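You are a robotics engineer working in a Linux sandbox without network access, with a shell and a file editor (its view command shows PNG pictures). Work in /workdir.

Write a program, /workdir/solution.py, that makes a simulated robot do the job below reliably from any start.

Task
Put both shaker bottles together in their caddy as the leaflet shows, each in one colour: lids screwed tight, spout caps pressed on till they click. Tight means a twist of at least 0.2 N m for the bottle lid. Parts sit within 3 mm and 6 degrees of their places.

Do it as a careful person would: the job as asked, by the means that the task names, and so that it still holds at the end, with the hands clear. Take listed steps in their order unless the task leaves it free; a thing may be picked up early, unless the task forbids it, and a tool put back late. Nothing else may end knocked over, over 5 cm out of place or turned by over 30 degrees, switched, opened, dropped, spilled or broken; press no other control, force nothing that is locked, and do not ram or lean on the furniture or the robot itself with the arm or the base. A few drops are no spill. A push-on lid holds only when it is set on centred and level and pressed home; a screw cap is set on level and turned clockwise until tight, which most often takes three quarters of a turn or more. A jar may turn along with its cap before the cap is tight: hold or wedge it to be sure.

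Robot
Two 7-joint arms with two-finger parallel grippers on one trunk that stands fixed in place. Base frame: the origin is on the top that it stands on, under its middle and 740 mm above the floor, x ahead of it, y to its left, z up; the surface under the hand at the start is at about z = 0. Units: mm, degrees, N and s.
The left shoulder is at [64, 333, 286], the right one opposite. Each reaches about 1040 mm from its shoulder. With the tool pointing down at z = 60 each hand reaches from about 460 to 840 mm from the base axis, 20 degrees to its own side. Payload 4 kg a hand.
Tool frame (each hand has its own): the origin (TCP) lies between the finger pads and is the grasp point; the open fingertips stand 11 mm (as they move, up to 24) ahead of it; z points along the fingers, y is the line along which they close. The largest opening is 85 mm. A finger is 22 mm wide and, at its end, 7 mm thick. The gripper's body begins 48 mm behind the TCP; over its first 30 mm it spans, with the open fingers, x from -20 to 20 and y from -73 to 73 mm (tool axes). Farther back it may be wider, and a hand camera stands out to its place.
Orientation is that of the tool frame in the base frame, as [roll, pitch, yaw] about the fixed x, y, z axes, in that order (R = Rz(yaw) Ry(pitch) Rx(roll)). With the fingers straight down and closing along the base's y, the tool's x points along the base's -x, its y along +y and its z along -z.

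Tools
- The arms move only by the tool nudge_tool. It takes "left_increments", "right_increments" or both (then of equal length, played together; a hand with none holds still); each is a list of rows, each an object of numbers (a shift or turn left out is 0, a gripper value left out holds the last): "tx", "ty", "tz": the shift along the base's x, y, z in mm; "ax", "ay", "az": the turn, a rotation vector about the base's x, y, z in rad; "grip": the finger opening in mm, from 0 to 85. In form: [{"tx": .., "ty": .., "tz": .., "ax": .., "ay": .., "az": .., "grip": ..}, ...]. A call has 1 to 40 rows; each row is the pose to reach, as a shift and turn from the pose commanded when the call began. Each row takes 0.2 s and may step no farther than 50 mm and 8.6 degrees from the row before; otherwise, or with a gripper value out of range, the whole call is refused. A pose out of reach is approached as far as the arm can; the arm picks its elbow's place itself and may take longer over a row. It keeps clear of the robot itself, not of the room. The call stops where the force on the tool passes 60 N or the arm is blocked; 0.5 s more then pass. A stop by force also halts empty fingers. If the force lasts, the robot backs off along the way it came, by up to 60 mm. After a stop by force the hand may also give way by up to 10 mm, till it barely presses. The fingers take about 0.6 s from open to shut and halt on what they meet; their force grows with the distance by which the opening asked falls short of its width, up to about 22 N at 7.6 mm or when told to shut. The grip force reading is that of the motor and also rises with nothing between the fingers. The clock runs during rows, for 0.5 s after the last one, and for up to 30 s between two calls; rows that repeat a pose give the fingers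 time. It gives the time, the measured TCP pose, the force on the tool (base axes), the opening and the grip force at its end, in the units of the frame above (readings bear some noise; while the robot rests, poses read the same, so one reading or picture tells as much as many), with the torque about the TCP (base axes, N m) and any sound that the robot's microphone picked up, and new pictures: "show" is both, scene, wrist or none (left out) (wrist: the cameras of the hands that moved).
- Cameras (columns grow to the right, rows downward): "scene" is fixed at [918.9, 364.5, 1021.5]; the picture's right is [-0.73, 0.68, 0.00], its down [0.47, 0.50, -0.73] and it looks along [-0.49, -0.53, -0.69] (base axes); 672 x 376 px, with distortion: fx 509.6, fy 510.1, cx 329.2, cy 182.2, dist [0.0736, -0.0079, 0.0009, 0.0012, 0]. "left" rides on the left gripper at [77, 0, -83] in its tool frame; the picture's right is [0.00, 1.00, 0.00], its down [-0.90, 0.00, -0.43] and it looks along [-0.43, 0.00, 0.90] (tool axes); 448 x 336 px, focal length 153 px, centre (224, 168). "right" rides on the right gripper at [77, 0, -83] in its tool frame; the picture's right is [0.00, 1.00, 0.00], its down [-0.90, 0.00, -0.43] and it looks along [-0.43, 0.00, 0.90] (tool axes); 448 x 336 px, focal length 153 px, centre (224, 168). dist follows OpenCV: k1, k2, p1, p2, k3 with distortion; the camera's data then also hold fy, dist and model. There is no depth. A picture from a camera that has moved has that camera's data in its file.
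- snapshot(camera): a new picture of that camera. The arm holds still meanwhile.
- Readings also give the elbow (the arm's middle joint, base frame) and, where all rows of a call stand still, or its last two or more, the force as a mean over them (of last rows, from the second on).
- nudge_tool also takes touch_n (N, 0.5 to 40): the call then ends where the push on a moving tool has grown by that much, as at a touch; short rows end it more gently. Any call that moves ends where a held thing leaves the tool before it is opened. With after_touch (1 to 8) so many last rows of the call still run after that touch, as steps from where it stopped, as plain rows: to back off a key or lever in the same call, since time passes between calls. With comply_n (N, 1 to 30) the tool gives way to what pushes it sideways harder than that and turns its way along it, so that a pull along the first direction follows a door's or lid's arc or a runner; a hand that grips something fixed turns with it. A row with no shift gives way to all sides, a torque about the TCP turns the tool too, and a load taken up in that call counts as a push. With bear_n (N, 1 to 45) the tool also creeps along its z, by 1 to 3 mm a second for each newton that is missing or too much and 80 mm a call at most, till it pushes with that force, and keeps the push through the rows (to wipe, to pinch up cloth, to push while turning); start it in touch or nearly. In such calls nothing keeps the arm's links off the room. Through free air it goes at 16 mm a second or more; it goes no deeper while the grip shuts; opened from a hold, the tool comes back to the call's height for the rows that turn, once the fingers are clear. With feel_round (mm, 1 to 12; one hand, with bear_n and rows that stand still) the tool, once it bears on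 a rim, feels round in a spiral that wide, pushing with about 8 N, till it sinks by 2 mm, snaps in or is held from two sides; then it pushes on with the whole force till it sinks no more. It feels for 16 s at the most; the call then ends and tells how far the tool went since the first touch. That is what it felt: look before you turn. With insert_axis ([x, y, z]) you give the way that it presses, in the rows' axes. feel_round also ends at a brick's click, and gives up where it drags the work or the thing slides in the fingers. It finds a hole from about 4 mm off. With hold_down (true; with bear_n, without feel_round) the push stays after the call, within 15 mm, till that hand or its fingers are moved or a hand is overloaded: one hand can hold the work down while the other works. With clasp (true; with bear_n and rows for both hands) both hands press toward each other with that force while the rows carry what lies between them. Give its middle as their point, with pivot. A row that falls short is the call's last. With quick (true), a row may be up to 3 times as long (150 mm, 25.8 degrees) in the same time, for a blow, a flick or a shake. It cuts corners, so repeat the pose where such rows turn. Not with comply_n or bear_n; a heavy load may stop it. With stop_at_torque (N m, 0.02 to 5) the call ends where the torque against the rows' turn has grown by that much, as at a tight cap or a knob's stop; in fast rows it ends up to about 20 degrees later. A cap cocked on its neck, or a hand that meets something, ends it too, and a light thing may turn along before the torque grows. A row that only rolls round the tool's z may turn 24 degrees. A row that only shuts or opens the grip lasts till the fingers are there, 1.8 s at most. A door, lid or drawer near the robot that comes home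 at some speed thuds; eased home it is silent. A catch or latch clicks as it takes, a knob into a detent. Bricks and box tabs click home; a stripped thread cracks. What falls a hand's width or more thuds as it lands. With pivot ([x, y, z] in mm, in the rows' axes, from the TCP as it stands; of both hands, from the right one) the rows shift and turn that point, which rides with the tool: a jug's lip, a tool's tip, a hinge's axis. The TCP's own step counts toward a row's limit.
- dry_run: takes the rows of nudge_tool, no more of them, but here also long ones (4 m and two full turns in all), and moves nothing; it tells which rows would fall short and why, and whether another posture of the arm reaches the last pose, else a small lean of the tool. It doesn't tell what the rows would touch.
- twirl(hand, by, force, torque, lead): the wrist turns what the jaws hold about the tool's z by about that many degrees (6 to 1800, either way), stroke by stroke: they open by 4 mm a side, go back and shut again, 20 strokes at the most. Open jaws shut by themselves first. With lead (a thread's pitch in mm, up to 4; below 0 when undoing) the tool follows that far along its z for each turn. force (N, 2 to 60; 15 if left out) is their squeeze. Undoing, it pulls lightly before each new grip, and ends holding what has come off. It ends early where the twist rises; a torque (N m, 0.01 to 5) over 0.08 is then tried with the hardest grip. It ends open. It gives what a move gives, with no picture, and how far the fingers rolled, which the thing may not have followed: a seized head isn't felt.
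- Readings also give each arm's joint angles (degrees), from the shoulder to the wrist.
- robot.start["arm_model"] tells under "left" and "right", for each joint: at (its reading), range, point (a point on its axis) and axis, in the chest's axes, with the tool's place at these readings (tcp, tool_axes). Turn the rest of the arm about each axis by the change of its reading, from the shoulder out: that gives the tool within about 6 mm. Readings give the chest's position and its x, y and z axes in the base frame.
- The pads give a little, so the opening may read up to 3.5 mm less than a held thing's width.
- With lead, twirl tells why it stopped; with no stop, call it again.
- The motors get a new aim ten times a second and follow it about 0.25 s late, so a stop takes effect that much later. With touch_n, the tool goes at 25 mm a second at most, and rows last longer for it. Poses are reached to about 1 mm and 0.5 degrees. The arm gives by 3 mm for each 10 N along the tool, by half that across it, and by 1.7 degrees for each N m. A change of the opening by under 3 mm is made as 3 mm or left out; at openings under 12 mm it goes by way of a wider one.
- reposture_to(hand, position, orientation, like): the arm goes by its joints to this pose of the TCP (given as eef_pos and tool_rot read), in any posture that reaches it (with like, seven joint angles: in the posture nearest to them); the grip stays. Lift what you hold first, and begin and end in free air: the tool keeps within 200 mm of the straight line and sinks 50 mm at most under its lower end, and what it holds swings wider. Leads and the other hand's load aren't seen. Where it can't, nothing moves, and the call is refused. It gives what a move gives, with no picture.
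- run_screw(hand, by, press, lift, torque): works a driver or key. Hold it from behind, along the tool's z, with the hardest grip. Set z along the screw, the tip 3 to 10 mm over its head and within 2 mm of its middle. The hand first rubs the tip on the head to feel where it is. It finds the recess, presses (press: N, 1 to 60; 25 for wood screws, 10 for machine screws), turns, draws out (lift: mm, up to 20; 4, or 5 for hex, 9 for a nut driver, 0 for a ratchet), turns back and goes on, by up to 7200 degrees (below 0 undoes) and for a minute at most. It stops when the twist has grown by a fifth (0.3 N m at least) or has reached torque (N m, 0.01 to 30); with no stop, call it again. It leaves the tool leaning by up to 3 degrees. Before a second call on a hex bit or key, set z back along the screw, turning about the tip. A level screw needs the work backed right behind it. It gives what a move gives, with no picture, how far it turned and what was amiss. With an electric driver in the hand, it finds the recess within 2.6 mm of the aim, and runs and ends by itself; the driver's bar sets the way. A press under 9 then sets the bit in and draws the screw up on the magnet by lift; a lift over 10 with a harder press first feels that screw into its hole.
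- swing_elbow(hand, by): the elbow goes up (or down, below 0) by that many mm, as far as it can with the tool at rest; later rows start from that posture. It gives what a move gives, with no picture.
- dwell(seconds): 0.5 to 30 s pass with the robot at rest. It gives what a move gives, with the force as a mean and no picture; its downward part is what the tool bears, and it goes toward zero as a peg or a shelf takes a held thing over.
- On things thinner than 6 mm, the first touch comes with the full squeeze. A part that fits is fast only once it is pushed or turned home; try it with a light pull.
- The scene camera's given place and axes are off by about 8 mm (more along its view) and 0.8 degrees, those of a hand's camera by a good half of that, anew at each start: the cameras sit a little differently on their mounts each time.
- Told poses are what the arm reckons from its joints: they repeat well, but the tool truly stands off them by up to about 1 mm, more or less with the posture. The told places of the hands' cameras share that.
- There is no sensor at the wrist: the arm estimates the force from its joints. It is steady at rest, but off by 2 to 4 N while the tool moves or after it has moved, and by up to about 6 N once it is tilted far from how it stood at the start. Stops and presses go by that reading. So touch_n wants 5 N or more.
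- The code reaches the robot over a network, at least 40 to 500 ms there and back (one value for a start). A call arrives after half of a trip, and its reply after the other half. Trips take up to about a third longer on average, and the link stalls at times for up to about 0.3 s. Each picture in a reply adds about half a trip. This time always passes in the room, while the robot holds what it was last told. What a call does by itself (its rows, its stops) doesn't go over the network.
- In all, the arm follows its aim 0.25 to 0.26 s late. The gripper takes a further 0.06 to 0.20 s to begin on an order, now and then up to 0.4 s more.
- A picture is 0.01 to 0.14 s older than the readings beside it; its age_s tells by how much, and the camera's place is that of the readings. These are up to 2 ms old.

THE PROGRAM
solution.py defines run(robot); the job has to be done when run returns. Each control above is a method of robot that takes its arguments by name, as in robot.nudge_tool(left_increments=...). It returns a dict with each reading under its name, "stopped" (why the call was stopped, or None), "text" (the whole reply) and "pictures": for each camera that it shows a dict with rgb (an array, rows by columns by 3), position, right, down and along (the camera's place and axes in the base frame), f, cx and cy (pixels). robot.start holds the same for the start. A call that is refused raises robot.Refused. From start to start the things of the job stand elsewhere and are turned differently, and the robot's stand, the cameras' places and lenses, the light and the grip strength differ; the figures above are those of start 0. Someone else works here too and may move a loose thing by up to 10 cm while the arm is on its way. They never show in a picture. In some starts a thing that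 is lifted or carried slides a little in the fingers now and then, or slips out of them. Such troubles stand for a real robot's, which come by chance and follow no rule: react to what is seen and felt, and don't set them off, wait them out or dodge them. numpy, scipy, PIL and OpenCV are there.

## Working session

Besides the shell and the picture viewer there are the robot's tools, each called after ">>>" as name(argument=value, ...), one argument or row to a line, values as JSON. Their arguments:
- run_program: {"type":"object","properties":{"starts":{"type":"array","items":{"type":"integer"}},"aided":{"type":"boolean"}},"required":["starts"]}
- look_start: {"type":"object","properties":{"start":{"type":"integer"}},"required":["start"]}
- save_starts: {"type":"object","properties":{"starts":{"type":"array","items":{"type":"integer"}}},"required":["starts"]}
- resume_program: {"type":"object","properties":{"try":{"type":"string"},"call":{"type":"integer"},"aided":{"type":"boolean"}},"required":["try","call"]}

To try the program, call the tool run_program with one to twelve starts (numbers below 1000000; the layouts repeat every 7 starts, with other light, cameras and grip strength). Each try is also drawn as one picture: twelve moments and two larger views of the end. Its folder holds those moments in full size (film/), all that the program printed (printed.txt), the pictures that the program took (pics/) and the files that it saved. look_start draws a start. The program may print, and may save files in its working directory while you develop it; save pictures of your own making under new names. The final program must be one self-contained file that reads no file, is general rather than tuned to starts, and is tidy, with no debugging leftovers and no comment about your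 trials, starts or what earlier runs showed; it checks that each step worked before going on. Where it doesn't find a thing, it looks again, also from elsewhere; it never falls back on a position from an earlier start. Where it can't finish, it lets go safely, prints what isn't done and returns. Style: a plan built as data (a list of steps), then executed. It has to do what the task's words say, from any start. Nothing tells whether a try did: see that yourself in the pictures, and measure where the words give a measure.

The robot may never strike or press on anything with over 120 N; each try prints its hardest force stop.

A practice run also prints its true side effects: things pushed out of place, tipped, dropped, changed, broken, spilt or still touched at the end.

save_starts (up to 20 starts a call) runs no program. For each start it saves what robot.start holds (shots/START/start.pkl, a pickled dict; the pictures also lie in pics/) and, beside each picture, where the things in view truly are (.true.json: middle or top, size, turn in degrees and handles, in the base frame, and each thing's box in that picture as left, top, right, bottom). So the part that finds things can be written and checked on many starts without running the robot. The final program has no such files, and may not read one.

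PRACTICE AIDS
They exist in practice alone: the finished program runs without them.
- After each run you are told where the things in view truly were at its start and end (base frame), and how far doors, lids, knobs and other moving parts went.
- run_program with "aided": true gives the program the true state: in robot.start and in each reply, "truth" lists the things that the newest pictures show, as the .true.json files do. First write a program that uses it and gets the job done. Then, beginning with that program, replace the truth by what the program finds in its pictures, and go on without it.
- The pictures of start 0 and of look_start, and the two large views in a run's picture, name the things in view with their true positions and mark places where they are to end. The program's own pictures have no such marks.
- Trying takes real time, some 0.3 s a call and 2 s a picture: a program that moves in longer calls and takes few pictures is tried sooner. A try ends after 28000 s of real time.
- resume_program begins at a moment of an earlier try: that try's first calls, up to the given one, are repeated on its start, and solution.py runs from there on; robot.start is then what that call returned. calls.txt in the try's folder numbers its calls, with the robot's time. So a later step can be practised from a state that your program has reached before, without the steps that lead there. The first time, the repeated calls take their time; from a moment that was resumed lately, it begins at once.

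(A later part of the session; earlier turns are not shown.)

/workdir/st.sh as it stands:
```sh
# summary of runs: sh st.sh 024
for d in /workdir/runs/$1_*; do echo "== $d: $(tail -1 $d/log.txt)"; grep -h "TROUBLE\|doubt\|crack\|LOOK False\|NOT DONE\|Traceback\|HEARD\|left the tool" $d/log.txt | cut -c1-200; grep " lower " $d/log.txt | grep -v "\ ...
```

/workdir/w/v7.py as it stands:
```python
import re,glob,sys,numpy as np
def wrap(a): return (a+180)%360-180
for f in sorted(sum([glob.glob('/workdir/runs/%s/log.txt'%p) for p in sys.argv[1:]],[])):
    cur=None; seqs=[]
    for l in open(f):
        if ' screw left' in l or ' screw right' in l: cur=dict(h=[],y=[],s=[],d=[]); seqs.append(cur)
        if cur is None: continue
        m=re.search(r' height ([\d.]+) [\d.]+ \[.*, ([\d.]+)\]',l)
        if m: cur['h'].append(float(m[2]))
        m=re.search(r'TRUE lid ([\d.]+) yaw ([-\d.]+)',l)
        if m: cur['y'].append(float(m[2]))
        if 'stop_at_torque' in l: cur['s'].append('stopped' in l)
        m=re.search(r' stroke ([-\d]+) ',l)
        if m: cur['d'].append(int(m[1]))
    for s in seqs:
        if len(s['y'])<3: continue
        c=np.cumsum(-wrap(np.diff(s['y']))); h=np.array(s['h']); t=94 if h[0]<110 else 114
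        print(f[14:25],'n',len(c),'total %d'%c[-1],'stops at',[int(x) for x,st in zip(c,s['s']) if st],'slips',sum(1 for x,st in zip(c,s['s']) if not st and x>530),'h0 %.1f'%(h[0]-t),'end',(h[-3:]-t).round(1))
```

>>> run_program(
  starts=[62,73,80,81,82,83,84,85,86,87,88,89],
  aided=true,
)

```text
start 62: the program ran to its end; ended at 1020 s after 656 calls; force stops 0; side effects: none; picture: runs/032_start62/film.png
truly, at the start (base frame, mm): bottle caddy middle [200.0, -351.0, 17.0], turned 77.0 degrees; shaker bottle middle [172.0, -599.0, 62.0], turned 91.0 degrees; mixing ball middle [282.0, -597.0, 18.0], turned 91.0 degrees; strainer grid middle [262.0, -57.0, 17.0], turned 100.0 degrees; shaker bottle middle [173.0, -689.0, 52.0], turned 91.0 degrees; mixing ball middle [283.0, -687.0, 18.0], turned 91.0 degrees; strainer grid middle [247.0, 32.0, 17.0], turned 100.0 degrees; bottle lid middle [163.0, 17.0, 22.0], turned 100.0 degrees; spout cap middle [321.0, 45.0, 12.0], turned 100.0 degrees; bottle lid middle [179.0, -72.0, 22.0], turned 100.0 degrees; spout cap middle [336.0, -44.0, 12.0], turned 100.0 degrees; bottle tray middle [222.0, -643.0, 8.0], turned 91.0 degrees; bottle lid tray middle [245.0, -14.0, 8.0], turned 100.0 degrees; napkin middle [49.0, -957.0, 18.0], its own corners [[85.0, -911.0, 1.0], [134.0, -979.0, 15.0], [20.0, -1058.0, 1.0], [-67.0, -847.0, 1.0]], 32% lying open
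truly, at the end (base frame, mm): bottle caddy middle [199.0, -350.0, 17.0], turned 76.0 degrees; shaker bottle middle [188.0, -399.0, 68.0], turned 130.0 degrees; strainer grid middle [188.0, -399.0, 125.0], turned 20.0 degrees; shaker bottle middle [211.0, -302.0, 58.0], turned -178.0 degrees; bottle lid middle [188.0, -399.0, 132.0], turned 168.0 degrees; spout cap middle [188.0, -399.0, 148.0], turned 10.0 degrees; bottle lid middle [211.0, -302.0, 112.0], turned -82.0 degrees; spout cap middle [211.0, -302.0, 128.0], turned 86.0 degrees; bottle tray middle [222.0, -643.0, 8.0], turned 91.0 degrees; napkin middle [49.0, -957.0, 18.0], its own corners [[85.0, -911.0, 1.0], [134.0, -979.0, 15.0], [20.0, -1058.0, 1.0], [-67.0, -847.0, 1.0]], 32% lying open
Mishap: the yellow bottle has slipped out of the fingers
DONE

start 73: the program ran to its end; ended at 971 s after 627 calls; force stops 0; side effects: none; picture: runs/032_start73/film.png
truly, at the start (base frame, mm): bottle caddy middle [222.0, -382.0, 17.0], turned 127.0 degrees; shaker bottle middle [180.0, -595.0, 62.0], turned 90.0 degrees; mixing ball middle [290.0, -595.0, 18.0], turned 90.0 degrees; strainer grid middle [237.0, -48.0, 17.0], turned 103.0 degrees; shaker bottle middle [180.0, -685.0, 52.0], turned 90.0 degrees; mixing ball middle [290.0, -685.0, 18.0], turned 90.0 degrees; strainer grid middle [218.0, 40.0, 17.0], turned 103.0 degrees; bottle lid middle [135.0, 21.0, 22.0], turned 103.0 degrees; spout cap middle [291.0, 56.0, 12.0], turned 103.0 degrees; bottle lid middle [155.0, -67.0, 22.0], turned 103.0 degrees; spout cap middle [311.0, -32.0, 12.0], turned 103.0 degrees; bottle lid tray middle [218.0, -7.0, 8.0], turned 103.0 degrees; bottle tray middle [230.0, -640.0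, 8.0], turned 90.0 degrees; napkin middle [49.0, -957.0, 18.0], its own corners [[85.0, -911.0, 1.0], [134.0, -979.0, 15.0], [20.0, -1058.0, 1.0], [-67.0, -847.0, 1.0]], 32% lying open
truly, at the end (base frame, mm): bottle caddy middle [222.0, -382.0, 17.0], turned 127.0 degrees; shaker bottle middle [253.0, -421.0, 68.0], turned 122.0 degrees; mixing ball middle [196.0, -346.0, 29.0], turned 87.0 degrees; strainer grid middle [254.0, -421.0, 125.0], turned 5.0 degrees; shaker bottle middle [191.0, -342.0, 58.0], turned 153.0 degrees; strainer grid middle [191.0, -342.0, 105.0], turned 22.0 degrees; bottle lid middle [253.0, -421.0, 132.0], turned 166.0 degrees; spout cap middle [253.0, -421.0, 148.0], turned 12.0 degrees; bottle lid middle [191.0, -342.0, 112.0], turned -164.0 degrees; spout cap middle [191.0, -342.0, 128.0], turned 44.0 degrees; bottle tray middle [230.0, -640.0, 8.0], turned 90.0 degrees; napkin middle [49.0, -957.0, 18.0], its own corners [[85.0, -911.0, 1.0], [134.0, -979.0, 15.0], [20.0, -1058.0, 1.0], [-67.0, -847.0, 1.0]], 32% lying open
DONE

start 80: the program ran to its end; ended at 1145 s after 608 calls; force stops 0; side effects: none; picture: runs/032_start80/film.png
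truly, at the start (base frame, mm): bottle caddy middle [222.0, -382.0, 17.0], turned 127.0 degrees; shaker bottle middle [180.0, -595.0, 62.0], turned 90.0 degrees; mixing ball middle [290.0, -595.0, 18.0], turned 90.0 degrees; strainer grid middle [237.0, -48.0, 17.0], turned 103.0 degrees; shaker bottle middle [180.0, -685.0, 52.0], turned 90.0 degrees; mixing ball middle [290.0, -685.0, 18.0], turned 90.0 degrees; strainer grid middle [218.0, 39.0, 17.0], turned 103.0 degrees; bottle lid middle [135.0, 21.0, 22.0], turned 103.0 degrees; spout cap middle [291.0, 56.0, 12.0], turned 103.0 degrees; bottle lid middle [155.0, -67.0, 22.0], turned 103.0 degrees; spout cap middle [311.0, -32.0, 12.0], turned 103.0 degrees; bottle tray middle [230.0, -640.0, 8.0], turned 90.0 degrees; bottle lid tray middle [218.0, -7.0, 8.0], turned 103.0 degrees
truly, at the end (base frame, mm): bottle caddy middle [222.0, -381.0, 17.0], turned 127.0 degrees; shaker bottle middle [253.0, -421.0, 68.0], turned 131.0 degrees; mixing ball middle [187.0, -340.0, 29.0], turned 122.0 degrees; strainer grid middle [253.0, -421.0, 125.0], turned 16.0 degrees; shaker bottle middle [191.0, -342.0, 58.0], turned 152.0 degrees; bottle lid middle [253.0, -421.0, 132.0], turned 174.0 degrees; spout cap middle [253.0, -421.0, 148.0], turned 14.0 degrees; bottle lid middle [191.0, -342.0, 112.0], turned -166.0 degrees; spout cap middle [191.0, -342.0, 128.0], turned 45.0 degrees; bottle tray middle [230.0, -640.0, 8.0], turned 90.0 degrees; napkin middle [49.0, -957.0, 18.0], its own corners [[84.0, -911.0, 1.0], [134.0, -979.0, 15.0], [20.0, -1058.0, 1.0], [-68.0, -847.0, 1.0]], 32% lying open
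DONE

start 81: the program ran to its end; ended at 1177 s after 664 calls; force stops 0; side effects: none; picture: runs/032_start81/film.png
truly, at the start (base frame, mm): bottle caddy middle [195.0, -352.0, 17.0], turned 99.0 degrees; shaker bottle middle [172.0, -587.0, 62.0], turned 93.0 degrees; mixing ball middle [282.0, -582.0, 18.0], turned 93.0 degrees; strainer grid middle [227.0, -61.0, 17.0], turned 87.0 degrees; shaker bottle middle [176.0, -677.0, 52.0], turned 93.0 degrees; mixing ball middle [286.0, -672.0, 18.0], turned 93.0 degrees; strainer grid middle [232.0, 29.0, 17.0], turned 87.0 degrees; bottle lid middle [147.0, 33.0, 22.0], turned 87.0 degrees; spout cap middle [307.0, 24.0, 12.0], turned 87.0 degrees; bottle lid middle [143.0, -57.0, 22.0], turned 87.0 degrees; spout cap middle [302.0, -65.0, 12.0], turned 87.0 degrees; bottle lid tray middle [220.0, -16.0, 8.0], turned 87.0 degrees; bottle tray middle [224.0, -629.0, 8.0], turned 93.0 degrees; napkin middle [49.0, -957.0, 18.0], its own corners [[84.0, -911.0, 1.0], [134.0, -979.0, 15.0], [20.0, -1058.0, 1.0], [-68.0, -847.0, 1.0]], 32% lying open
truly, at the end (base frame, mm): bottle caddy middle [195.0, -352.0, 17.0], turned 99.0 degrees; shaker bottle middle [204.0, -401.0, 68.0], turned 134.0 degrees; strainer grid middle [204.0, -401.0, 125.0], turned -6.0 degrees; shaker bottle middle [187.0, -303.0, 58.0], turned -179.0 degrees; bottle lid middle [204.0, -401.0, 132.0], turned 160.0 degrees; spout cap middle [204.0, -401.0, 148.0], turned -4.0 degrees; bottle lid middle [187.0, -303.0, 112.0], turned -64.0 degrees; spout cap middle [187.0, -303.0, 128.0], turned 71.0 degrees; bottle tray middle [224.0, -629.0, 8.0], turned 93.0 degrees; napkin middle [49.0, -957.0, 18.0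], its own corners [[84.0, -911.0, 1.0], [134.0, -979.0, 15.0], [20.0, -1058.0, 1.0], [-68.0, -847.0, 1.0]], 32% lying open
DONE

start 82: the program ran to its end; ended at 973 s after 614 calls; force stops 0; side effects: none; picture: runs/032_start82/film.png
truly, at the start (base frame, mm): bottle caddy middle [214.0, -319.0, 17.0], turned 102.0 degrees; shaker bottle middle [230.0, -545.0, 62.0], turned 90.0 degrees; mixing ball middle [340.0, -545.0, 18.0], turned 90.0 degrees; strainer grid middle [293.0, 5.0, 17.0], turned 90.0 degrees; shaker bottle middle [230.0, -635.0, 52.0], turned 90.0 degrees; mixing ball middle [340.0, -635.0, 18.0], turned 90.0 degrees; strainer grid middle [293.0, 95.0, 17.0], turned 90.0 degrees; bottle lid middle [208.0, 94.0, 22.0], turned 90.0 degrees; spout cap middle [368.0, 95.0, 12.0], turned 90.0 degrees; bottle lid middle [208.0, 4.0, 22.0], turned 90.0 degrees; spout cap middle [368.0, 5.0, 12.0], turned 90.0 degrees; bottle lid tray middle [283.0, 50.0, 8.0], turned 90.0 degrees; bottle tray middle [280.0, -590.0, 8.0], turned 90.0 degrees
truly, at the end (base frame, mm): bottle caddy middle [213.0, -318.0, 17.0], turned 102.0 degrees; shaker bottle middle [225.0, -366.0, 68.0], turned 133.0 degrees; mixing ball middle [202.0, -276.0, 29.0], turned 141.0 degrees; shaker bottle middle [202.0, -270.0, 58.0], turned 171.0 degrees; bottle lid middle [225.0, -366.0, 132.0], turned 178.0 degrees; spout cap middle [225.0, -366.0, 148.0], turned 31.0 degrees; bottle lid middle [202.0, -270.0, 112.0], turned -115.0 degrees; spout cap middle [202.0, -270.0, 128.0], turned 61.0 degrees; napkin middle [99.0, -907.0, 18.0], its own corners [[134.0, -861.0, 1.0], [184.0, -929.0, 15.0], [70.0, -1008.0, 1.0], [-18.0, -797.0,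 1.0]], 32% lying open; bottle tray middle [280.0, -590.0, 8.0], turned 90.0 degrees
DONE

start 83: the program ran to its end; ended at 1028 s after 618 calls; force stops 0; side effects: none; picture: runs/032_start83/film.png
truly, at the start (base frame, mm): bottle caddy middle [200.0, -351.0, 17.0], turned 77.0 degrees; shaker bottle middle [172.0, -599.0, 62.0], turned 91.0 degrees; mixing ball middle [282.0, -597.0, 18.0], turned 91.0 degrees; strainer grid middle [262.0, -57.0, 17.0], turned 100.0 degrees; shaker bottle middle [173.0, -689.0, 52.0], turned 91.0 degrees; mixing ball middle [283.0, -687.0, 18.0], turned 91.0 degrees; strainer grid middle [247.0, 32.0, 17.0], turned 100.0 degrees; bottle lid middle [163.0, 17.0, 22.0], turned 100.0 degrees; spout cap middle [321.0, 44.0, 12.0], turned 100.0 degrees; bottle lid middle [179.0, -72.0, 22.0], turned 100.0 degrees; spout cap middle [336.0, -44.0, 12.0], turned 100.0 degrees; bottle tray middle [222.0, -643.0, 8.0], turned 91.0 degrees; napkin middle [49.0, -957.0, 18.0], its own corners [[84.0, -911.0, 1.0], [134.0, -979.0, 15.0], [20.0, -1058.0, 1.0], [-68.0, -847.0, 1.0]], 32% lying open; bottle lid tray middle [245.0, -15.0, 8.0], turned 100.0 degrees
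truly, at the end (base frame, mm): bottle caddy middle [201.0, -351.0, 17.0], turned 77.0 degrees; shaker bottle middle [190.0, -401.0, 68.0], turned 120.0 degrees; mixing ball middle [212.0, -305.0, 29.0], turned 149.0 degrees; shaker bottle middle [211.0, -303.0, 58.0], turned 179.0 degrees; bottle lid middle [190.0, -401.0, 132.0], turned 160.0 degrees; spout cap middle [190.0, -401.0, 148.0], turned 10.0 degrees; bottle lid middle [211.0, -303.0, 112.0], turned -81.0 degrees; spout cap middle [211.0, -303.0, 128.0], turned 84.0 degrees; bottle tray middle [222.0, -643.0, 8.0], turned 91.0 degrees; napkin middle [49.0, -957.0, 18.0], its own corners [[84.0, -911.0, 1.0], [134.0, -979.0, 15.0], [20.0, -1058.0, 1.0], [-68.0, -847.0, 1.0]], 32% lying open
Mishap: no room for two hands at the teal bottle
DONE

start 84: the program ran to its end; ended at 1102 s after 611 calls; force stops 0; side effects: none; picture: runs/032_start84/film.png
truly, at the start (base frame, mm): bottle caddy middle [205.0, -308.0, 17.0], turned 98.0 degrees; shaker bottle middle [180.0, -595.0, 62.0], turned 90.0 degrees; mixing ball middle [290.0, -595.0, 18.0], turned 90.0 degrees; strainer grid middle [240.0, -57.0, 17.0], turned 87.0 degrees; shaker bottle middle [180.0, -685.0, 52.0], turned 90.0 degrees; mixing ball middle [290.0, -685.0, 18.0], turned 90.0 degrees; strainer grid middle [244.0, 33.0, 17.0], turned 87.0 degrees; bottle lid middle [159.0, 37.0, 22.0], turned 87.0 degrees; spout cap middle [319.0, 30.0, 12.0], turned 87.0 degrees; bottle lid middle [155.0, -53.0, 22.0], turned 87.0 degrees; spout cap middle [315.0, -60.0, 12.0], turned 87.0 degrees; bottle tray middle [230.0, -640.0, 8.0], turned 90.0 degrees; napkin middle [49.0, -957.0, 18.0], its own corners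 [[85.0, -911.0, 1.0], [134.0, -979.0, 15.0], [20.0, -1058.0, 1.0], [-67.0, -847.0, 1.0]], 32% lying open; bottle lid tray middle [232.0, -12.0, 8.0], turned 87.0 degrees
truly, at the end (base frame, mm): bottle caddy middle [205.0, -308.0, 17.0], turned 98.0 degrees; shaker bottle middle [213.0, -358.0, 68.0], turned 150.0 degrees; shaker bottle middle [198.0, -260.0, 58.0], turned -168.0 degrees; bottle lid middle [213.0, -358.0, 132.0], turned 178.0 degrees; spout cap middle [213.0, -358.0, 148.0], turned 28.0 degrees; bottle lid middle [198.0, -260.0, 112.0], turned -95.0 degrees; spout cap middle [198.0, -260.0, 128.0], turned 73.0 degrees; bottle tray middle [230.0, -640.0, 8.0], turned 90.0 degrees; napkin middle [49.0, -957.0, 18.0], its own corners [[85.0, -911.0, 1.0], [134.0, -979.0, 15.0], [20.0, -1058.0, 1.0], [-67.0, -847.0, 1.0]], 32% lying open
DONE

start 85: the program ran to its end; ended at 1125 s after 627 calls; force stops 0; side effects: none; picture: runs/032_start85/film.png
truly, at the start (base frame, mm): bottle caddy middle [206.0, -323.0, 17.0], turned 103.0 degrees; shaker bottle middle [180.0, -595.0, 62.0], turned 90.0 degrees; mixing ball middle [290.0, -595.0, 18.0], turned 90.0 degrees; strainer grid middle [219.0, -52.0, 17.0], turned 91.0 degrees; shaker bottle middle [180.0, -685.0, 52.0], turned 90.0 degrees; mixing ball middle [290.0, -685.0, 18.0], turned 90.0 degrees; strainer grid middle [217.0, 38.0, 17.0], turned 91.0 degrees; bottle lid middle [132.0, 37.0, 22.0], turned 91.0 degrees; spout cap middle [292.0, 40.0, 12.0], turned 91.0 degrees; bottle lid middle [134.0, -53.0, 22.0], turned 91.0 degrees; spout cap middle [294.0, -50.0, 12.0], turned 91.0 degrees; bottle tray middle [230.0, -640.0, 8.0], turned 90.0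 degrees; bottle lid tray middle [208.0, -7.0, 8.0], turned 91.0 degrees
truly, at the end (base frame, mm): bottle caddy middle [207.0, -323.0, 17.0], turned 103.0 degrees; shaker bottle middle [219.0, -372.0, 68.0], turned 132.0 degrees; mixing ball middle [194.0, -282.0, 29.0], turned 172.0 degrees; shaker bottle middle [196.0, -274.0, 58.0], turned 169.0 degrees; bottle lid middle [219.0, -372.0, 132.0], turned 180.0 degrees; spout cap middle [219.0, -372.0, 148.0], turned 16.0 degrees; bottle lid middle [196.0, -274.0, 112.0], turned -100.0 degrees; spout cap middle [196.0, -274.0, 128.0], turned 61.0 degrees; bottle tray middle [230.0, -640.0, 8.0], turned 90.0 degrees; napkin middle [49.0, -957.0, 18.0], its own corners [[84.0, -911.0, 1.0], [134.0, -979.0, 15.0], [20.0, -1058.0, 1.0], [-68.0, -847.0, 1.0]], 32% lying open
DONE

start 86: the program ran to its end; ended at 1065 s after 609 calls; force stops 0; side effects: none; picture: runs/032_start86/film.png
truly, at the start (base frame, mm): bottle caddy middle [205.0, -377.0, 17.0], turned -94.0 degrees; shaker bottle middle [229.0, -118.0, 62.0], turned -90.0 degrees; strainer grid middle [161.0, -660.0, 17.0], turned -96.0 degrees; shaker bottle middle [229.0, -28.0, 52.0], turned -90.0 degrees; mixing ball middle [119.0, -28.0, 18.0], turned -90.0 degrees; strainer grid middle [151.0, -750.0, 17.0], turned -96.0 degrees; bottle lid middle [235.0, -759.0, 22.0], turned -96.0 degrees; spout cap middle [76.0, -741.0, 12.0], turned -96.0 degrees; bottle lid middle [245.0, -670.0, 22.0], turned -96.0 degrees; spout cap middle [86.0, -652.0, 12.0], turned -96.0 degrees; shaker leaflet middle [479.0, -355.0, 133.0], turned -85.0 degrees; bottle lid tray middle [166.0, -706.0, 8.0], turned -96.0 degrees;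 bottle tray middle [179.0, -73.0, 8.0], turned -90.0 degrees
truly, at the end (base frame, mm): bottle caddy middle [205.0, -377.0, 17.0], turned -93.0 degrees; shaker bottle middle [207.0, -327.0, 68.0], turned -108.0 degrees; shaker bottle middle [203.0, -428.0, 58.0], turned 172.0 degrees; bottle lid middle [207.0, -327.0, 132.0], turned 156.0 degrees; spout cap middle [207.0, -327.0, 148.0], turned -7.0 degrees; bottle lid middle [203.0, -428.0, 112.0], turned 105.0 degrees; spout cap middle [203.0, -428.0, 128.0], turned -51.0 degrees; napkin middle [351.0, 257.0, 18.0], its own corners [[315.0, 211.0, 1.0], [265.0, 279.0, 15.0], [380.0, 358.0, 1.0], [467.0, 148.0, 1.0]], 32% lying open; bottle lid tray middle [166.0, -706.0, 8.0], turned -96.0 degrees
DONE

start 87: the program ran to its end; ended at 1146 s after 658 calls; force stops 0; side effects: none; picture: runs/032_start87/film.png
truly, at the start (base frame, mm): bottle caddy middle [222.0, -382.0, 17.0], turned 127.0 degrees; shaker bottle middle [180.0, -595.0, 62.0], turned 90.0 degrees; mixing ball middle [290.0, -595.0, 18.0], turned 90.0 degrees; strainer grid middle [237.0, -48.0, 17.0], turned 103.0 degrees; shaker bottle middle [180.0, -685.0, 52.0], turned 90.0 degrees; mixing ball middle [290.0, -685.0, 18.0], turned 90.0 degrees; strainer grid middle [218.0, 39.0, 17.0], turned 103.0 degrees; bottle lid middle [135.0, 21.0, 22.0], turned 103.0 degrees; spout cap middle [291.0, 56.0, 12.0], turned 103.0 degrees; bottle lid middle [155.0, -67.0, 22.0], turned 103.0 degrees; spout cap middle [311.0, -32.0, 12.0], turned 103.0 degrees; bottle tray middle [230.0, -640.0, 8.0], turned 90.0 degrees; bottle lid tray middle [218.0, -7.0, 8.0], turned 103.0 degrees; napkin middle [49.0, -957.0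, 18.0], its own corners [[84.0, -911.0, 1.0], [134.0, -979.0, 15.0], [20.0, -1058.0, 1.0], [-68.0, -847.0, 1.0]], 32% lying open
truly, at the end (base frame, mm): bottle caddy middle [223.0, -382.0, 17.0], turned 127.0 degrees; shaker bottle middle [254.0, -422.0, 68.0], turned 133.0 degrees; mixing ball middle [199.0, -342.0, 29.0], turned 130.0 degrees; strainer grid middle [254.0, -423.0, 125.0], turned 12.0 degrees; shaker bottle middle [192.0, -342.0, 58.0], turned 149.0 degrees; bottle lid middle [254.0, -422.0, 132.0], turned 177.0 degrees; spout cap middle [254.0, -422.0, 148.0], turned 14.0 degrees; bottle lid middle [192.0, -342.0, 112.0], turned -152.0 degrees; spout cap middle [192.0, -342.0, 128.0], turned 43.0 degrees; bottle tray middle [230.0, -640.0, 8.0], turned 90.0 degrees; napkin middle [49.0, -957.0, 18.0], its own corners [[84.0, -911.0, 1.0], [134.0, -979.0, 15.0], [20.0, -1058.0, 1.0], [-68.0, -847.0, 1.0]], 32% lying open
DONE

start 88: the program ran to its end; ended at 1112 s after 682 calls; force stops 0; side effects: none; picture: runs/032_start88/film.png
truly, at the start (base frame, mm): bottle caddy middle [195.0, -352.0, 17.0], turned 99.0 degrees; shaker bottle middle [172.0, -587.0, 62.0], turned 93.0 degrees; mixing ball middle [282.0, -582.0, 18.0], turned 93.0 degrees; strainer grid middle [227.0, -61.0, 17.0], turned 87.0 degrees; shaker bottle middle [176.0, -677.0, 52.0], turned 93.0 degrees; mixing ball middle [286.0, -672.0, 18.0], turned 93.0 degrees; strainer grid middle [232.0, 29.0, 17.0], turned 87.0 degrees; bottle lid middle [147.0, 33.0, 22.0], turned 87.0 degrees; spout cap middle [307.0, 24.0, 12.0], turned 87.0 degrees; bottle lid middle [143.0, -57.0, 22.0], turned 87.0 degrees; spout cap middle [302.0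, -65.0, 12.0], turned 87.0 degrees; bottle tray middle [224.0, -629.0, 8.0], turned 93.0 degrees; napkin middle [49.0, -957.0, 18.0], its own corners [[84.0, -911.0, 1.0], [134.0, -979.0, 15.0], [20.0, -1058.0, 1.0], [-68.0, -847.0, 1.0]], 32% lying open; bottle lid tray middle [220.0, -16.0, 8.0], turned 87.0 degrees
truly, at the end (base frame, mm): bottle caddy middle [196.0, -351.0, 17.0], turned 98.0 degrees; shaker bottle middle [204.0, -401.0, 68.0], turned 136.0 degrees; mixing ball middle [189.0, -304.0, 29.0], turned 155.0 degrees; strainer grid middle [204.0, -401.0, 125.0], turned -2.0 degrees; shaker bottle middle [188.0, -301.0, 58.0], turned -179.0 degrees; bottle lid middle [204.0, -401.0, 132.0], turned 164.0 degrees; spout cap middle [204.0, -401.0, 148.0], turned 108.0 degrees; bottle lid middle [188.0, -301.0, 112.0], turned -70.0 degrees; spout cap middle [188.0, -301.0, 128.0], turned 74.0 degrees; bottle tray middle [224.0, -629.0, 8.0], turned 93.0 degrees; napkin middle [49.0, -957.0, 18.0], its own corners [[84.0, -911.0, 1.0], [134.0, -979.0, 15.0], [20.0, -1058.0, 1.0], [-68.0, -847.0, 1.0]], 32% lying open
Mishap: the teal cap has slipped out of the fingers
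DONE

start 89: the program ran to its end; ended at 955 s after 610 calls; force stops 0; side effects: none; picture: runs/032_start89/film.png
truly, at the start (base frame, mm): bottle caddy middle [214.0, -319.0, 17.0], turned 102.0 degrees; shaker bottle middle [230.0, -545.0, 62.0], turned 90.0 degrees; mixing ball middle [340.0, -545.0, 18.0], turned 90.0 degrees; strainer grid middle [293.0, 5.0, 17.0], turned 90.0 degrees; shaker bottle middle [230.0, -635.0, 52.0], turned 90.0 degrees; mixing ball middle [340.0, -635.0, 18.0], turned 90.0 degrees; strainer grid middle [293.0, 95.0, 17.0], turned 90.0 degrees; bottle lid middle [208.0, 94.0, 22.0], turned 90.0 degrees; spout cap middle [368.0, 95.0, 12.0], turned 90.0 degrees; bottle lid middle [208.0, 4.0, 22.0], turned 90.0 degrees; spout cap middle [368.0, 5.0, 12.0], turned 90.0 degrees; napkin middle [99.0, -907.0, 18.0], its own corners [[134.0, -861.0, 1.0], [184.0, -929.0, 15.0], [70.0, -1008.0, 1.0], [-18.0, -797.0, 1.0]], 32% lying open; bottle lid tray middle [283.0, 50.0, 8.0], turned 90.0 degrees; bottle tray middle [280.0, -590.0, 8.0], turned 90.0 degrees
truly, at the end (base frame, mm): bottle caddy middle [214.0, -319.0, 17.0], turned 102.0 degrees; shaker bottle middle [226.0, -369.0, 68.0], turned 131.0 degrees; mixing ball middle [205.0, -277.0, 29.0], turned 110.0 degrees; shaker bottle middle [203.0, -271.0, 58.0], turned 173.0 degrees; bottle lid middle [226.0, -369.0, 132.0], turned -180.0 degrees; spout cap middle [226.0, -369.0, 148.0], turned 20.0 degrees; bottle lid middle [203.0, -271.0, 112.0], turned -122.0 degrees; spout cap middle [203.0, -271.0, 128.0], turned 60.0 degrees; napkin middle [99.0, -907.0, 18.0], its own corners [[134.0, -861.0, 1.0], [184.0, -929.0, 15.0], [70.0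, -1008.0, 1.0], [-18.0, -797.0, 1.0]], 32% lying open; bottle tray middle [280.0, -590.0, 8.0], turned 90.0 degrees
DONE
```

```bash
cd /workdir; sh st.sh 032; cd w; python v7.py '032_*' 2>&1 | tail -30
```

```text
== /workdir/runs/032_start62: 1020.4 #656 real time 1444 cpu 48
 144.3 #66    . nud r 9 [172.5, -688.4, 182.4] [-75.  22.] F [-3.2, 1.0, -1.8] w 7.2 q [-72  32   2  91  -1  79  -1]  stopped in row 6 (right hand): the held thing left the tool; the commanded pose is
 144.3 #66 TROUBLE the yellow bottle has slipped out of the fingers
 239.8 #130 lower teal bottle [1.  0.8 0. ] short 23.7
 245.2 #135 lower teal bottle [-0.2  1.3  0. ] short 23.4
 249.7 #139 lower teal bottle [-1.2  0.5  0. ] short 21.9
 257.2 #145 lower teal bottle [-1.  -0.8  0. ] short 6.4
 157.8 #74 found yellow bottle 0.73 [ 173.1 -690.1    3.4] [-0. -0.  1.]
== /workdir/runs/032_start73:  970.9 #627 real time 1398 cpu 42
 322.6 #193 lower yellow grid [1.  0.8 0. ] short 12.9
 329.1 #199 lower yellow grid [-0.2  1.3  0. ] short 12.5
 335.6 #205 lower yellow grid [-1.2  0.5  0. ] short 11.7
 342.1 #210 lower yellow grid [-1.  -0.8  0. ] short 3.6
== /workdir/runs/032_start80: 1145.0 #608 real time 1709 cpu 43
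 325.6 #157 found yellow grid 0.64 [268.3   5.7   4. ] [0. 0. 1.]
== /workdir/runs/032_start81: 1176.8 #663 real time 1457 cpu 43
 360.3 #187 lower yellow grid [1.  0.8 0. ] short 13.2
 366.3 #191 lower yellow grid [-0.2  1.3  0. ] short 12.8
 373.5 #196 lower yellow grid [-1.2  0.5  0. ] short 12.4
 381.8 #202 lower yellow grid [-1.  -0.8  0. ] short 13.0
 387.9 #206 lower yellow grid [ 0.2 -1.3  0. ] short 13.3
 396.2 #212 lower yellow grid [ 1.2 -0.5  0. ] short 12.8
 416.6 #227 lower yellow grid [0.5 2.5 0. ] short 13.1
 427.5 #234 lower yellow grid [-1.9  1.7  0. ] short -0.9
== /workdir/runs/032_start82:  973.4 #612 real time 1408 cpu 49
== /workdir/runs/032_start83: 1028.2 #618 real time 1428 cpu 48
 679.4 #400 TROUBLE no room for two hands at the teal bottle
== /workdir/runs/032_start84: 1102.0 #611 real time 1594 cpu 47
 150.2 #62 doubt ball for the teal bottle 0.13 1.0
 150.2 #62 found ball for the teal bottle 0.66 [ 290.2 -685.3    4. ] [0. 0. 1.]
== /workdir/runs/032_start85: 1125.1 #627 real time 1515 cpu 47
 376.9 #195 lower yellow grid [1.  0.8 0. ] short 14.0
 383.6 #199 lower yellow grid [-0.2  1.3  0. ] short 0.2
== /workdir/runs/032_start86: 1064.4 #609 real time 1491 cpu 45
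== /workdir/runs/032_start87: 1146.2 #658 real time 1701 cpu 43
 193.5 #86 doubt ball for the teal bottle 0.19 1.0
 230.5 #108 doubt ball for the teal bottle 0.19 1.0
 365.2 #195 lower yellow grid [1.  0.8 0. ] short 13.0
 370.8 #199 lower yellow grid [-0.2  1.3  0. ] short 12.3
 376.2 #203 lower yellow grid [-1.2  0.5  0. ] short 12.0
 384.0 #209 lower yellow grid [-1.  -0.8  0. ] short 11.4
 391.8 #215 lower yellow grid [ 0.2 -1.3  0. ] short 12.0
 398.4 #220 lower yellow grid [ 1.2 -0.5  0. ] short 12.8
 421.5 #237 lower yellow grid [0.5 2.5 0. ] short 13.7
 428.8 #242 lower yellow grid [-1.9  1.7  0. ] short 2.2
 230.5 #108 found ball for the teal bottle 0.36 [ 291.4 -685.9    4. ] [0. 0. 1.]
 311.2 #158 found yellow grid 0.6 [264.6  -0.1   4. ] [0. 0. 1.]
== /workdir/runs/032_start88: 1111.6 #682 real time 1367 cpu 47
 928.7 #584    . nud r 28 [326.3, -294.9, 205.1] [1. 8.] F [-1.5, -0.2, 1.6] w 0.0 q [ 20   8  15 120  -2  60  -3]  stopped in row 20 (right hand): the held thing left the tool; the commanded pose is 
 928.7 #584 TROUBLE the teal cap has slipped out of the fingers
 847.7 #526 found yellow cap 0.76 [269.   10.4   4. ] [0. 0. 1.]
 949.6 #594 found teal cap 0.62 [ 290.3 -271.2   15.8] [-0. -0. -1.]
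1000.2 #616 found teal cap 0.75 [ 226.3 -623.9   18.9] [-0.7 -0.7  0. ]
1059.1 #643 found teal cap 0.64 [ 223.9 -627.7    3.8] [ 0. -0.  1.]
== /workdir/runs/032_start89:  955.2 #608 real time 1363 cpu 46
032_start62 n 16 total 543 stops at [541, 543] slips 1 h0 5.8 end [-0.7 -0.8 -0.7]
032_start62 n 16 total 547 stops at [544, 547] slips 1 h0 5.7 end [-0.3 -0.3  0. ]
032_start73 n 15 total 553 stops at [543, 553] slips 0 h0 6.8 end [ 0.  -0.3 -0.4]
032_start73 n 15 total 553 stops at [544, 553] slips 0 h0 5.5 end [ 0.3  0.  -0.1]
032_start80 n 17 total 554 stops at [552, 554] slips 2 h0 5.8 end [-0.5 -0.5 -0.2]
032_start80 n 16 total 543 stops at [541, 543] slips 1 h0 5.8 end [-0.5 -0.2 -0.5]
032_start81 n 15 total 542 stops at [540, 542] slips 0 h0 4.9 end [-1.2 -1.5 -0. ]
032_start81 n 15 total 543 stops at [542, 543] slips 0 h0 4.7 end [-0.7 -1.  -1.2]
032_start82 n 15 total 551 stops at [549, 551] slips 0 h0 5.5 end [-0.4 -0.9 -1. ]
032_start82 n 15 total 543 stops at [541, 543] slips 0 h0 5.3 end [-0.5 -0.1 -0.7]
032_start83 n 17 total 542 stops at [541, 542] slips 2 h0 6.3 end [-0.1 -0.1  0. ]
032_start83 n 16 total 555 stops at [553, 555] slips 1 h0 5.8 end [0.  0.  0.1]
032_start84 n 16 total 543 stops at [541, 543] slips 1 h0 5.0 end [-1.2 -0.2 -0.3]
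032_start84 n 15 total 540 stops at [541, 540] slips 0 h0 5.9 end [-0.2 -0.2 -0. ]
032_start85 n 15 total 551 stops at [545, 551] slips 0 h0 6.8 end [ 0.  -0.1  0.4]
032_start85 n 15 total 542 stops at [541, 542] slips 0 h0 6.0 end [ 0. -0.  0.]
032_start86 n 15 total 548 stops at [545, 548] slips 0 h0 6.3 end [ 0.2 -0.4 -0.2]
032_start86 n 15 total 543 stops at [541, 543] slips 0 h0 6.5 end [0.5 0.2 0.5]
032_start87 n 15 total 540 stops at [540, 540] slips 0 h0 6.0 end [-0.3 -0.5 -0.4]
032_start87 n 15 total 542 stops at [541, 542] slips 0 h0 5.4 end [-0.2 -0.1 -0.3]
032_start88 n 15 total 543 stops at [541, 543] slips 0 h0 5.3 end [-0.7 -0.4 -0.7]
032_start88 n 15 total 543 stops at [541, 543] slips 0 h0 6.3 end [ 0.5  0.1 -0. ]
032_start89 n 15 total 550 stops at [547, 550] slips 0 h0 5.1 end [-1.  -1.3 -1.2]
032_start89 n 15 total 543 stops at [541, 543] slips 0 h0 5.7 end [-0.2 -0.1  0.2]
```

```bash
cd /workdir; for s in 81 87 73 85; do echo "=== $s"; sed -n '/STEP 5 /,/STEP 6 /p' runs/032_start$s/log.txt | grep -v "   \. " | cut -c1-230 | head -24; grep calibrated runs/032_start$s/log.txt; done
```

```text
=== 81
 304.6 #153 STEP 5 install yellow grid
 316.5 #159 look yellow grid 0.84 1.0 [-1.9 -1.7  0. ]
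 316.5 #159 LOOK True yellow grid err [-1.  -0.3 -0.5] tilt 0/0.0 
 318.9 #161 look yellow grid 0.63 1.0 [-0.9  0.5  0. ]
 318.9 #161 LOOK True yellow grid err [-1.9  0.1 -0.5] tilt 0/0.0 
 332.7 #168 load yellow grid [(np.float64(0.35), [0.7, -0.1, 0.0], np.float64(-0.0)), (np.float64(0.39), [0.1, -0.2, 1.6], np.float64(-0.3)), (np.float64(0.4), [-0.2, -0.3, 1.9], np.float64(-0.3))]
 332.7 #168 look yellow bottle 0.58 0.92 [-0.7 -1.1  0. ]
 332.7 #168 LOOK True yellow bottle err [ 1.1 -1.3  0. ] tilt 0/0.0 | HELD yellow grid err [-1.2  1.2 -0.1] tilt 0/0.3
 339.9 #172 lower yellow grid [0. 0. 0.] short 13.5
 345.1 #177 load yellow grid [(np.float64(0.34), [0.0, 0.3, 0.0], np.float64(0.0)), (np.float64(0.33), [-0.0, 0.3, 0.1], np.float64(0.0)), (np.float64(0.35), [-0.5, 0.3, 0.9], np.float64(0.1))]
 345.1 #177 look yellow bottle 0.58 0.94 [ 0.5 -0.3  0. ]
 345.1 #177 LOOK True yellow bottle err [ 1.6 -1.6  0. ] tilt 0/0.0 | HELD yellow grid err [-1.8  0.9 -0.3] tilt 1/0.2
 352.1 #181 lower yellow grid [0. 0. 0.] short 13.3
 360.3 #187 lower yellow grid [1.  0.8 0. ] short 13.2
 366.3 #191 lower yellow grid [-0.2  1.3  0. ] short 12.8
 373.5 #196 lower yellow grid [-1.2  0.5  0. ] short 12.4
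 381.8 #202 lower yellow grid [-1.  -0.8  0. ] short 13.0
 387.9 #206 lower yellow grid [ 0.2 -1.3  0. ] short 13.3
 396.2 #212 lower yellow grid [ 1.2 -0.5  0. ] short 12.8
 401.4 #217 load yellow grid [(np.float64(0.24), [0.2, -0.0, 0.0], np.float64(0.0)), (np.float64(0.24), [0.1, -0.0, 0.4], np.float64(0.4)), (np.float64(0.2), [-0.3, -0.1, 0.8], np.float64(0.1))]
 401.4 #217 look yellow bottle 0.53 0.92 [ 0.4 -0.3  0. ]
 401.4 #217 LOOK True yellow bottle err [ 2.  -0.9  0. ] tilt 0/0.0 | HELD yellow grid err [-1.   1.  -0.5] tilt 6/0.2
 410.8 #223 lower yellow grid [0. 0. 0.] short 12.5
 416.6 #227 lower yellow grid [0.5 2.5 0. ] short 13.1
  75.1 #31 calibrated left [-3.05, -1.19, -3.5, -0.14, -0.16, -0.01, -0.14] 3 7 0.33
 127.5 #54 calibrated right [0.75, -1.54, -1.94, 0.27, 0.3, 0.37, -0.27] 6 11 0.26
=== 87
 298.2 #151 STEP 5 install yellow grid
 308.7 #156 look yellow grid 0.82 1.0 [-0.1 -1.   0. ]
 308.7 #156 LOOK True yellow grid err [-0.8  0.6 -0.5] tilt 0/0.0 
 311.2 #158 look yellow grid 0.0 1.0 [0. 0. 0.]
 311.2 #158 found yellow grid 0.6 [264.6  -0.1   4. ] [0. 0. 1.]
 311.2 #158 LOOK True yellow grid err [-0.4  0.9 -0.5] tilt 0/0.0 
 316.1 #162 look yellow grid 0.84 1.0 [-0.4 -0.3  0. ]
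 316.1 #162 LOOK True yellow grid err [-0.9  0.6 -0.5] tilt 0/0.0 
 318.6 #164 look yellow grid 0.7 1.0 [-0.1 -0.3  0. ]
 318.6 #164 LOOK True yellow grid err [-1.   0.3 -0.5] tilt 0/0.0 
 334.1 #173 load yellow grid [(np.float64(0.76), [-0.2, 0.4, 0.2], np.float64(0.0)), (np.float64(0.79), [-0.5, 0.4, 1.1], np.float64(0.6)), (np.float64(0.79), [-0.6, 0.5, 1.1], np.float64(0.6))]
 334.1 #173 look yellow bottle 0.66 1.0 [-0.8  0.5  0. ]
 334.1 #173 LOOK True yellow bottle err [1.4 0.3 0. ] tilt 0/0.0 | HELD yellow grid err [-0.2  0.  -0.5] tilt 0/0.4
 343.3 #179 lower yellow grid [0. 0. 0.] short 13.2
 349.7 #184 load yellow grid [(np.float64(0.71), [0.0, -0.2, 0.1], np.float64(0.0)), (np.float64(0.72), [-0.0, -0.2, 0.5], np.float64(1.0)), (np.float64(0.73), [-0.3, -0.3, 0.9], np.float64(1.0))]
 349.7 #184 look yellow bottle 0.66 1.0 [ 0.4 -0.2  0. ]
 349.7 #184 LOOK True yellow bottle err [1.9 0.2 0. ] tilt 0/0.0 | HELD yellow grid err [-0.6  0.4 -0.5] tilt 6/0.3
 357.5 #189 lower yellow grid [0. 0. 0.] short 12.8
 365.2 #195 lower yellow grid [1.  0.8 0. ] short 13.0
 370.8 #199 lower yellow grid [-0.2  1.3  0. ] short 12.3
 376.2 #203 lower yellow grid [-1.2  0.5  0. ] short 12.0
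 384.0 #209 lower yellow grid [-1.  -0.8  0. ] short 11.4
 391.8 #215 lower yellow grid [ 0.2 -1.3  0. ] short 12.0
 398.4 #220 lower yellow grid [ 1.2 -0.5  0. ] short 12.8
  77.3 #32 calibrated left [2.65, 1.24, -9.4, 0.52, -0.14, -0.3, -0.12] 3 7 0.19
 129.5 #55 calibrated right [-0.69, -3.6, -4.51, -0.41, -0.09, 0.13, -0.33] 6 11 0.29
=== 73
 272.8 #157 STEP 5 install yellow grid
 282.3 #162 look yellow grid 0.69 1.0 [-0.2 -1.2  0. ]
 282.3 #162 LOOK True yellow grid err [-0.6 -0.9 -0.5] tilt 0/0.0 
 284.3 #164 look yellow grid 0.66 1.0 [-0.1  0.1  0. ]
 284.3 #164 LOOK True yellow grid err [-0.7 -0.7 -0.5] tilt 0/0.0 
 297.6 #172 load yellow grid [(np.float64(0.83), [-0.6, 0.2, 0.2], np.float64(0.1)), (np.float64(0.83), [-0.2, 0.2, -0.2], np.float64(1.3)), (np.float64(0.8), [-0.5, 0.2, -0.2], np.float64(1.2))]
 297.6 #172 look yellow bottle 0.7 1.0 [-1.4  0.3  0. ]
 297.6 #172 LOOK True yellow bottle err [0.5 0.1 0. ] tilt 0/0.0 | HELD yellow grid err [-1.3 -0.3 -0.1] tilt 0/0.2
 303.0 #176 lower yellow grid [0. 0. 0.] short 12.9
 308.6 #181 load yellow grid [(np.float64(0.7), [-0.4, -0.3, 0.1], np.float64(0.1)), (np.float64(0.77), [0.3, -0.3, -0.3], np.float64(2.4)), (np.float64(0.75), [0.0, -0.3, -0.3], np.float64(2.4))]
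 308.6 #181 look yellow bottle 0.7 1.0 [-0. -0.  0.]
 308.6 #181 LOOK True yellow bottle err [0.4 0.1 0. ] tilt 0/0.0 | HELD yellow grid err [-2.3 -0.2 -0.5] tilt 5/0.3
 316.1 #187 lower yellow grid [0. 0. 0.] short 13.1
 322.6 #193 lower yellow grid [1.  0.8 0. ] short 12.9
 329.1 #199 lower yellow grid [-0.2  1.3  0. ] short 12.5
 335.6 #205 lower yellow grid [-1.2  0.5  0. ] short 11.7
 342.1 #210 lower yellow grid [-1.  -0.8  0. ] short 3.6
 348.8 #216 look yellow grid 0.92 1.0 [ 1.6 -0.8  0. ]
 348.8 #216 LOOK True yellow grid err [ 0.4  1.1 -0.5] tilt 0/0.0 
 348.8 #216 STEP 6 install teal grid
  68.9 #31 calibrated left [0.45, 1.91, 2.87, -0.18, -0.06, -0.1, -0.07] 3 7 0.19
 116.2 #54 calibrated right [2.38, -3.35, -2.29, 0.05, 0.2, 0.2, 0.05] 6 11 0.17
=== 85
 321.8 #160 STEP 5 install yellow grid
 334.2 #167 look yellow grid 0.75 1.0 [-0.6  0.5  0. ]
 334.2 #167 LOOK True yellow grid err [-1.   0.5 -0.5] tilt 0/0.0 
 336.6 #169 look yellow grid 0.75 1.0 [-0.2  0.4  0. ]
 336.6 #169 LOOK True yellow grid err [-1.2  0.9 -0.5] tilt 0/0.0 
 350.9 #177 load yellow grid [(np.float64(0.37), [0.0, 0.2, 0.0], np.float64(-0.0)), (np.float64(0.39), [0.1, 0.2, -0.1], np.float64(0.0)), (np.float64(0.37), [-0.6, -0.0, 0.9], np.float64(-0.4))]
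 350.9 #177 look yellow bottle 0.6 1.0 [ 1.5 -0.8  0. ]
 350.9 #177 LOOK True yellow bottle err [ 1.4 -0.3  0. ] tilt 0/0.0 | HELD yellow grid err [-1.1  0.6  0.2] tilt 1/0.3
 358.9 #182 lower yellow grid [0. 0. 0.] short 13.9
 364.3 #187 load yellow grid [(np.float64(0.39), [-0.1, -0.2, -0.1], np.float64(-0.0)), (np.float64(0.41), [0.3, -0.1, -1.1], np.float64(0.1)), (np.float64(0.37), [-0.1, -0.1, -0.9], np.float64(0.1))]
 364.3 #187 look yellow bottle 0.6 1.0 [-0.2  0.1  0. ]
 364.3 #187 LOOK True yellow bottle err [ 1.3 -0.2  0. ] tilt 0/0.0 | HELD yellow grid err [-1.1  0.6 -0.6] tilt 1/0.2
 371.2 #191 lower yellow grid [0. 0. 0.] short 13.6
 376.9 #195 lower yellow grid [1.  0.8 0. ] short 14.0
 383.6 #199 lower yellow grid [-0.2  1.3  0. ] short 0.2
 390.6 #205 look yellow grid 0.59 1.0 [-0.9  0.1  0. ]
 390.6 #205 LOOK True yellow grid err [ 0.3 -0.2 -0.5] tilt 0/0.0 
 390.6 #205 STEP 6 install teal grid
  83.0 #36 calibrated left [-0.01, 2.53, 6.15, 0.05, -0.25, -0.21, -0.18] 4 8 0.32
 135.3 #59 calibrated right [3.03, -0.52, 6.77, 0.03, -0.12, -0.16, -0.13] 6 10 0.18
```

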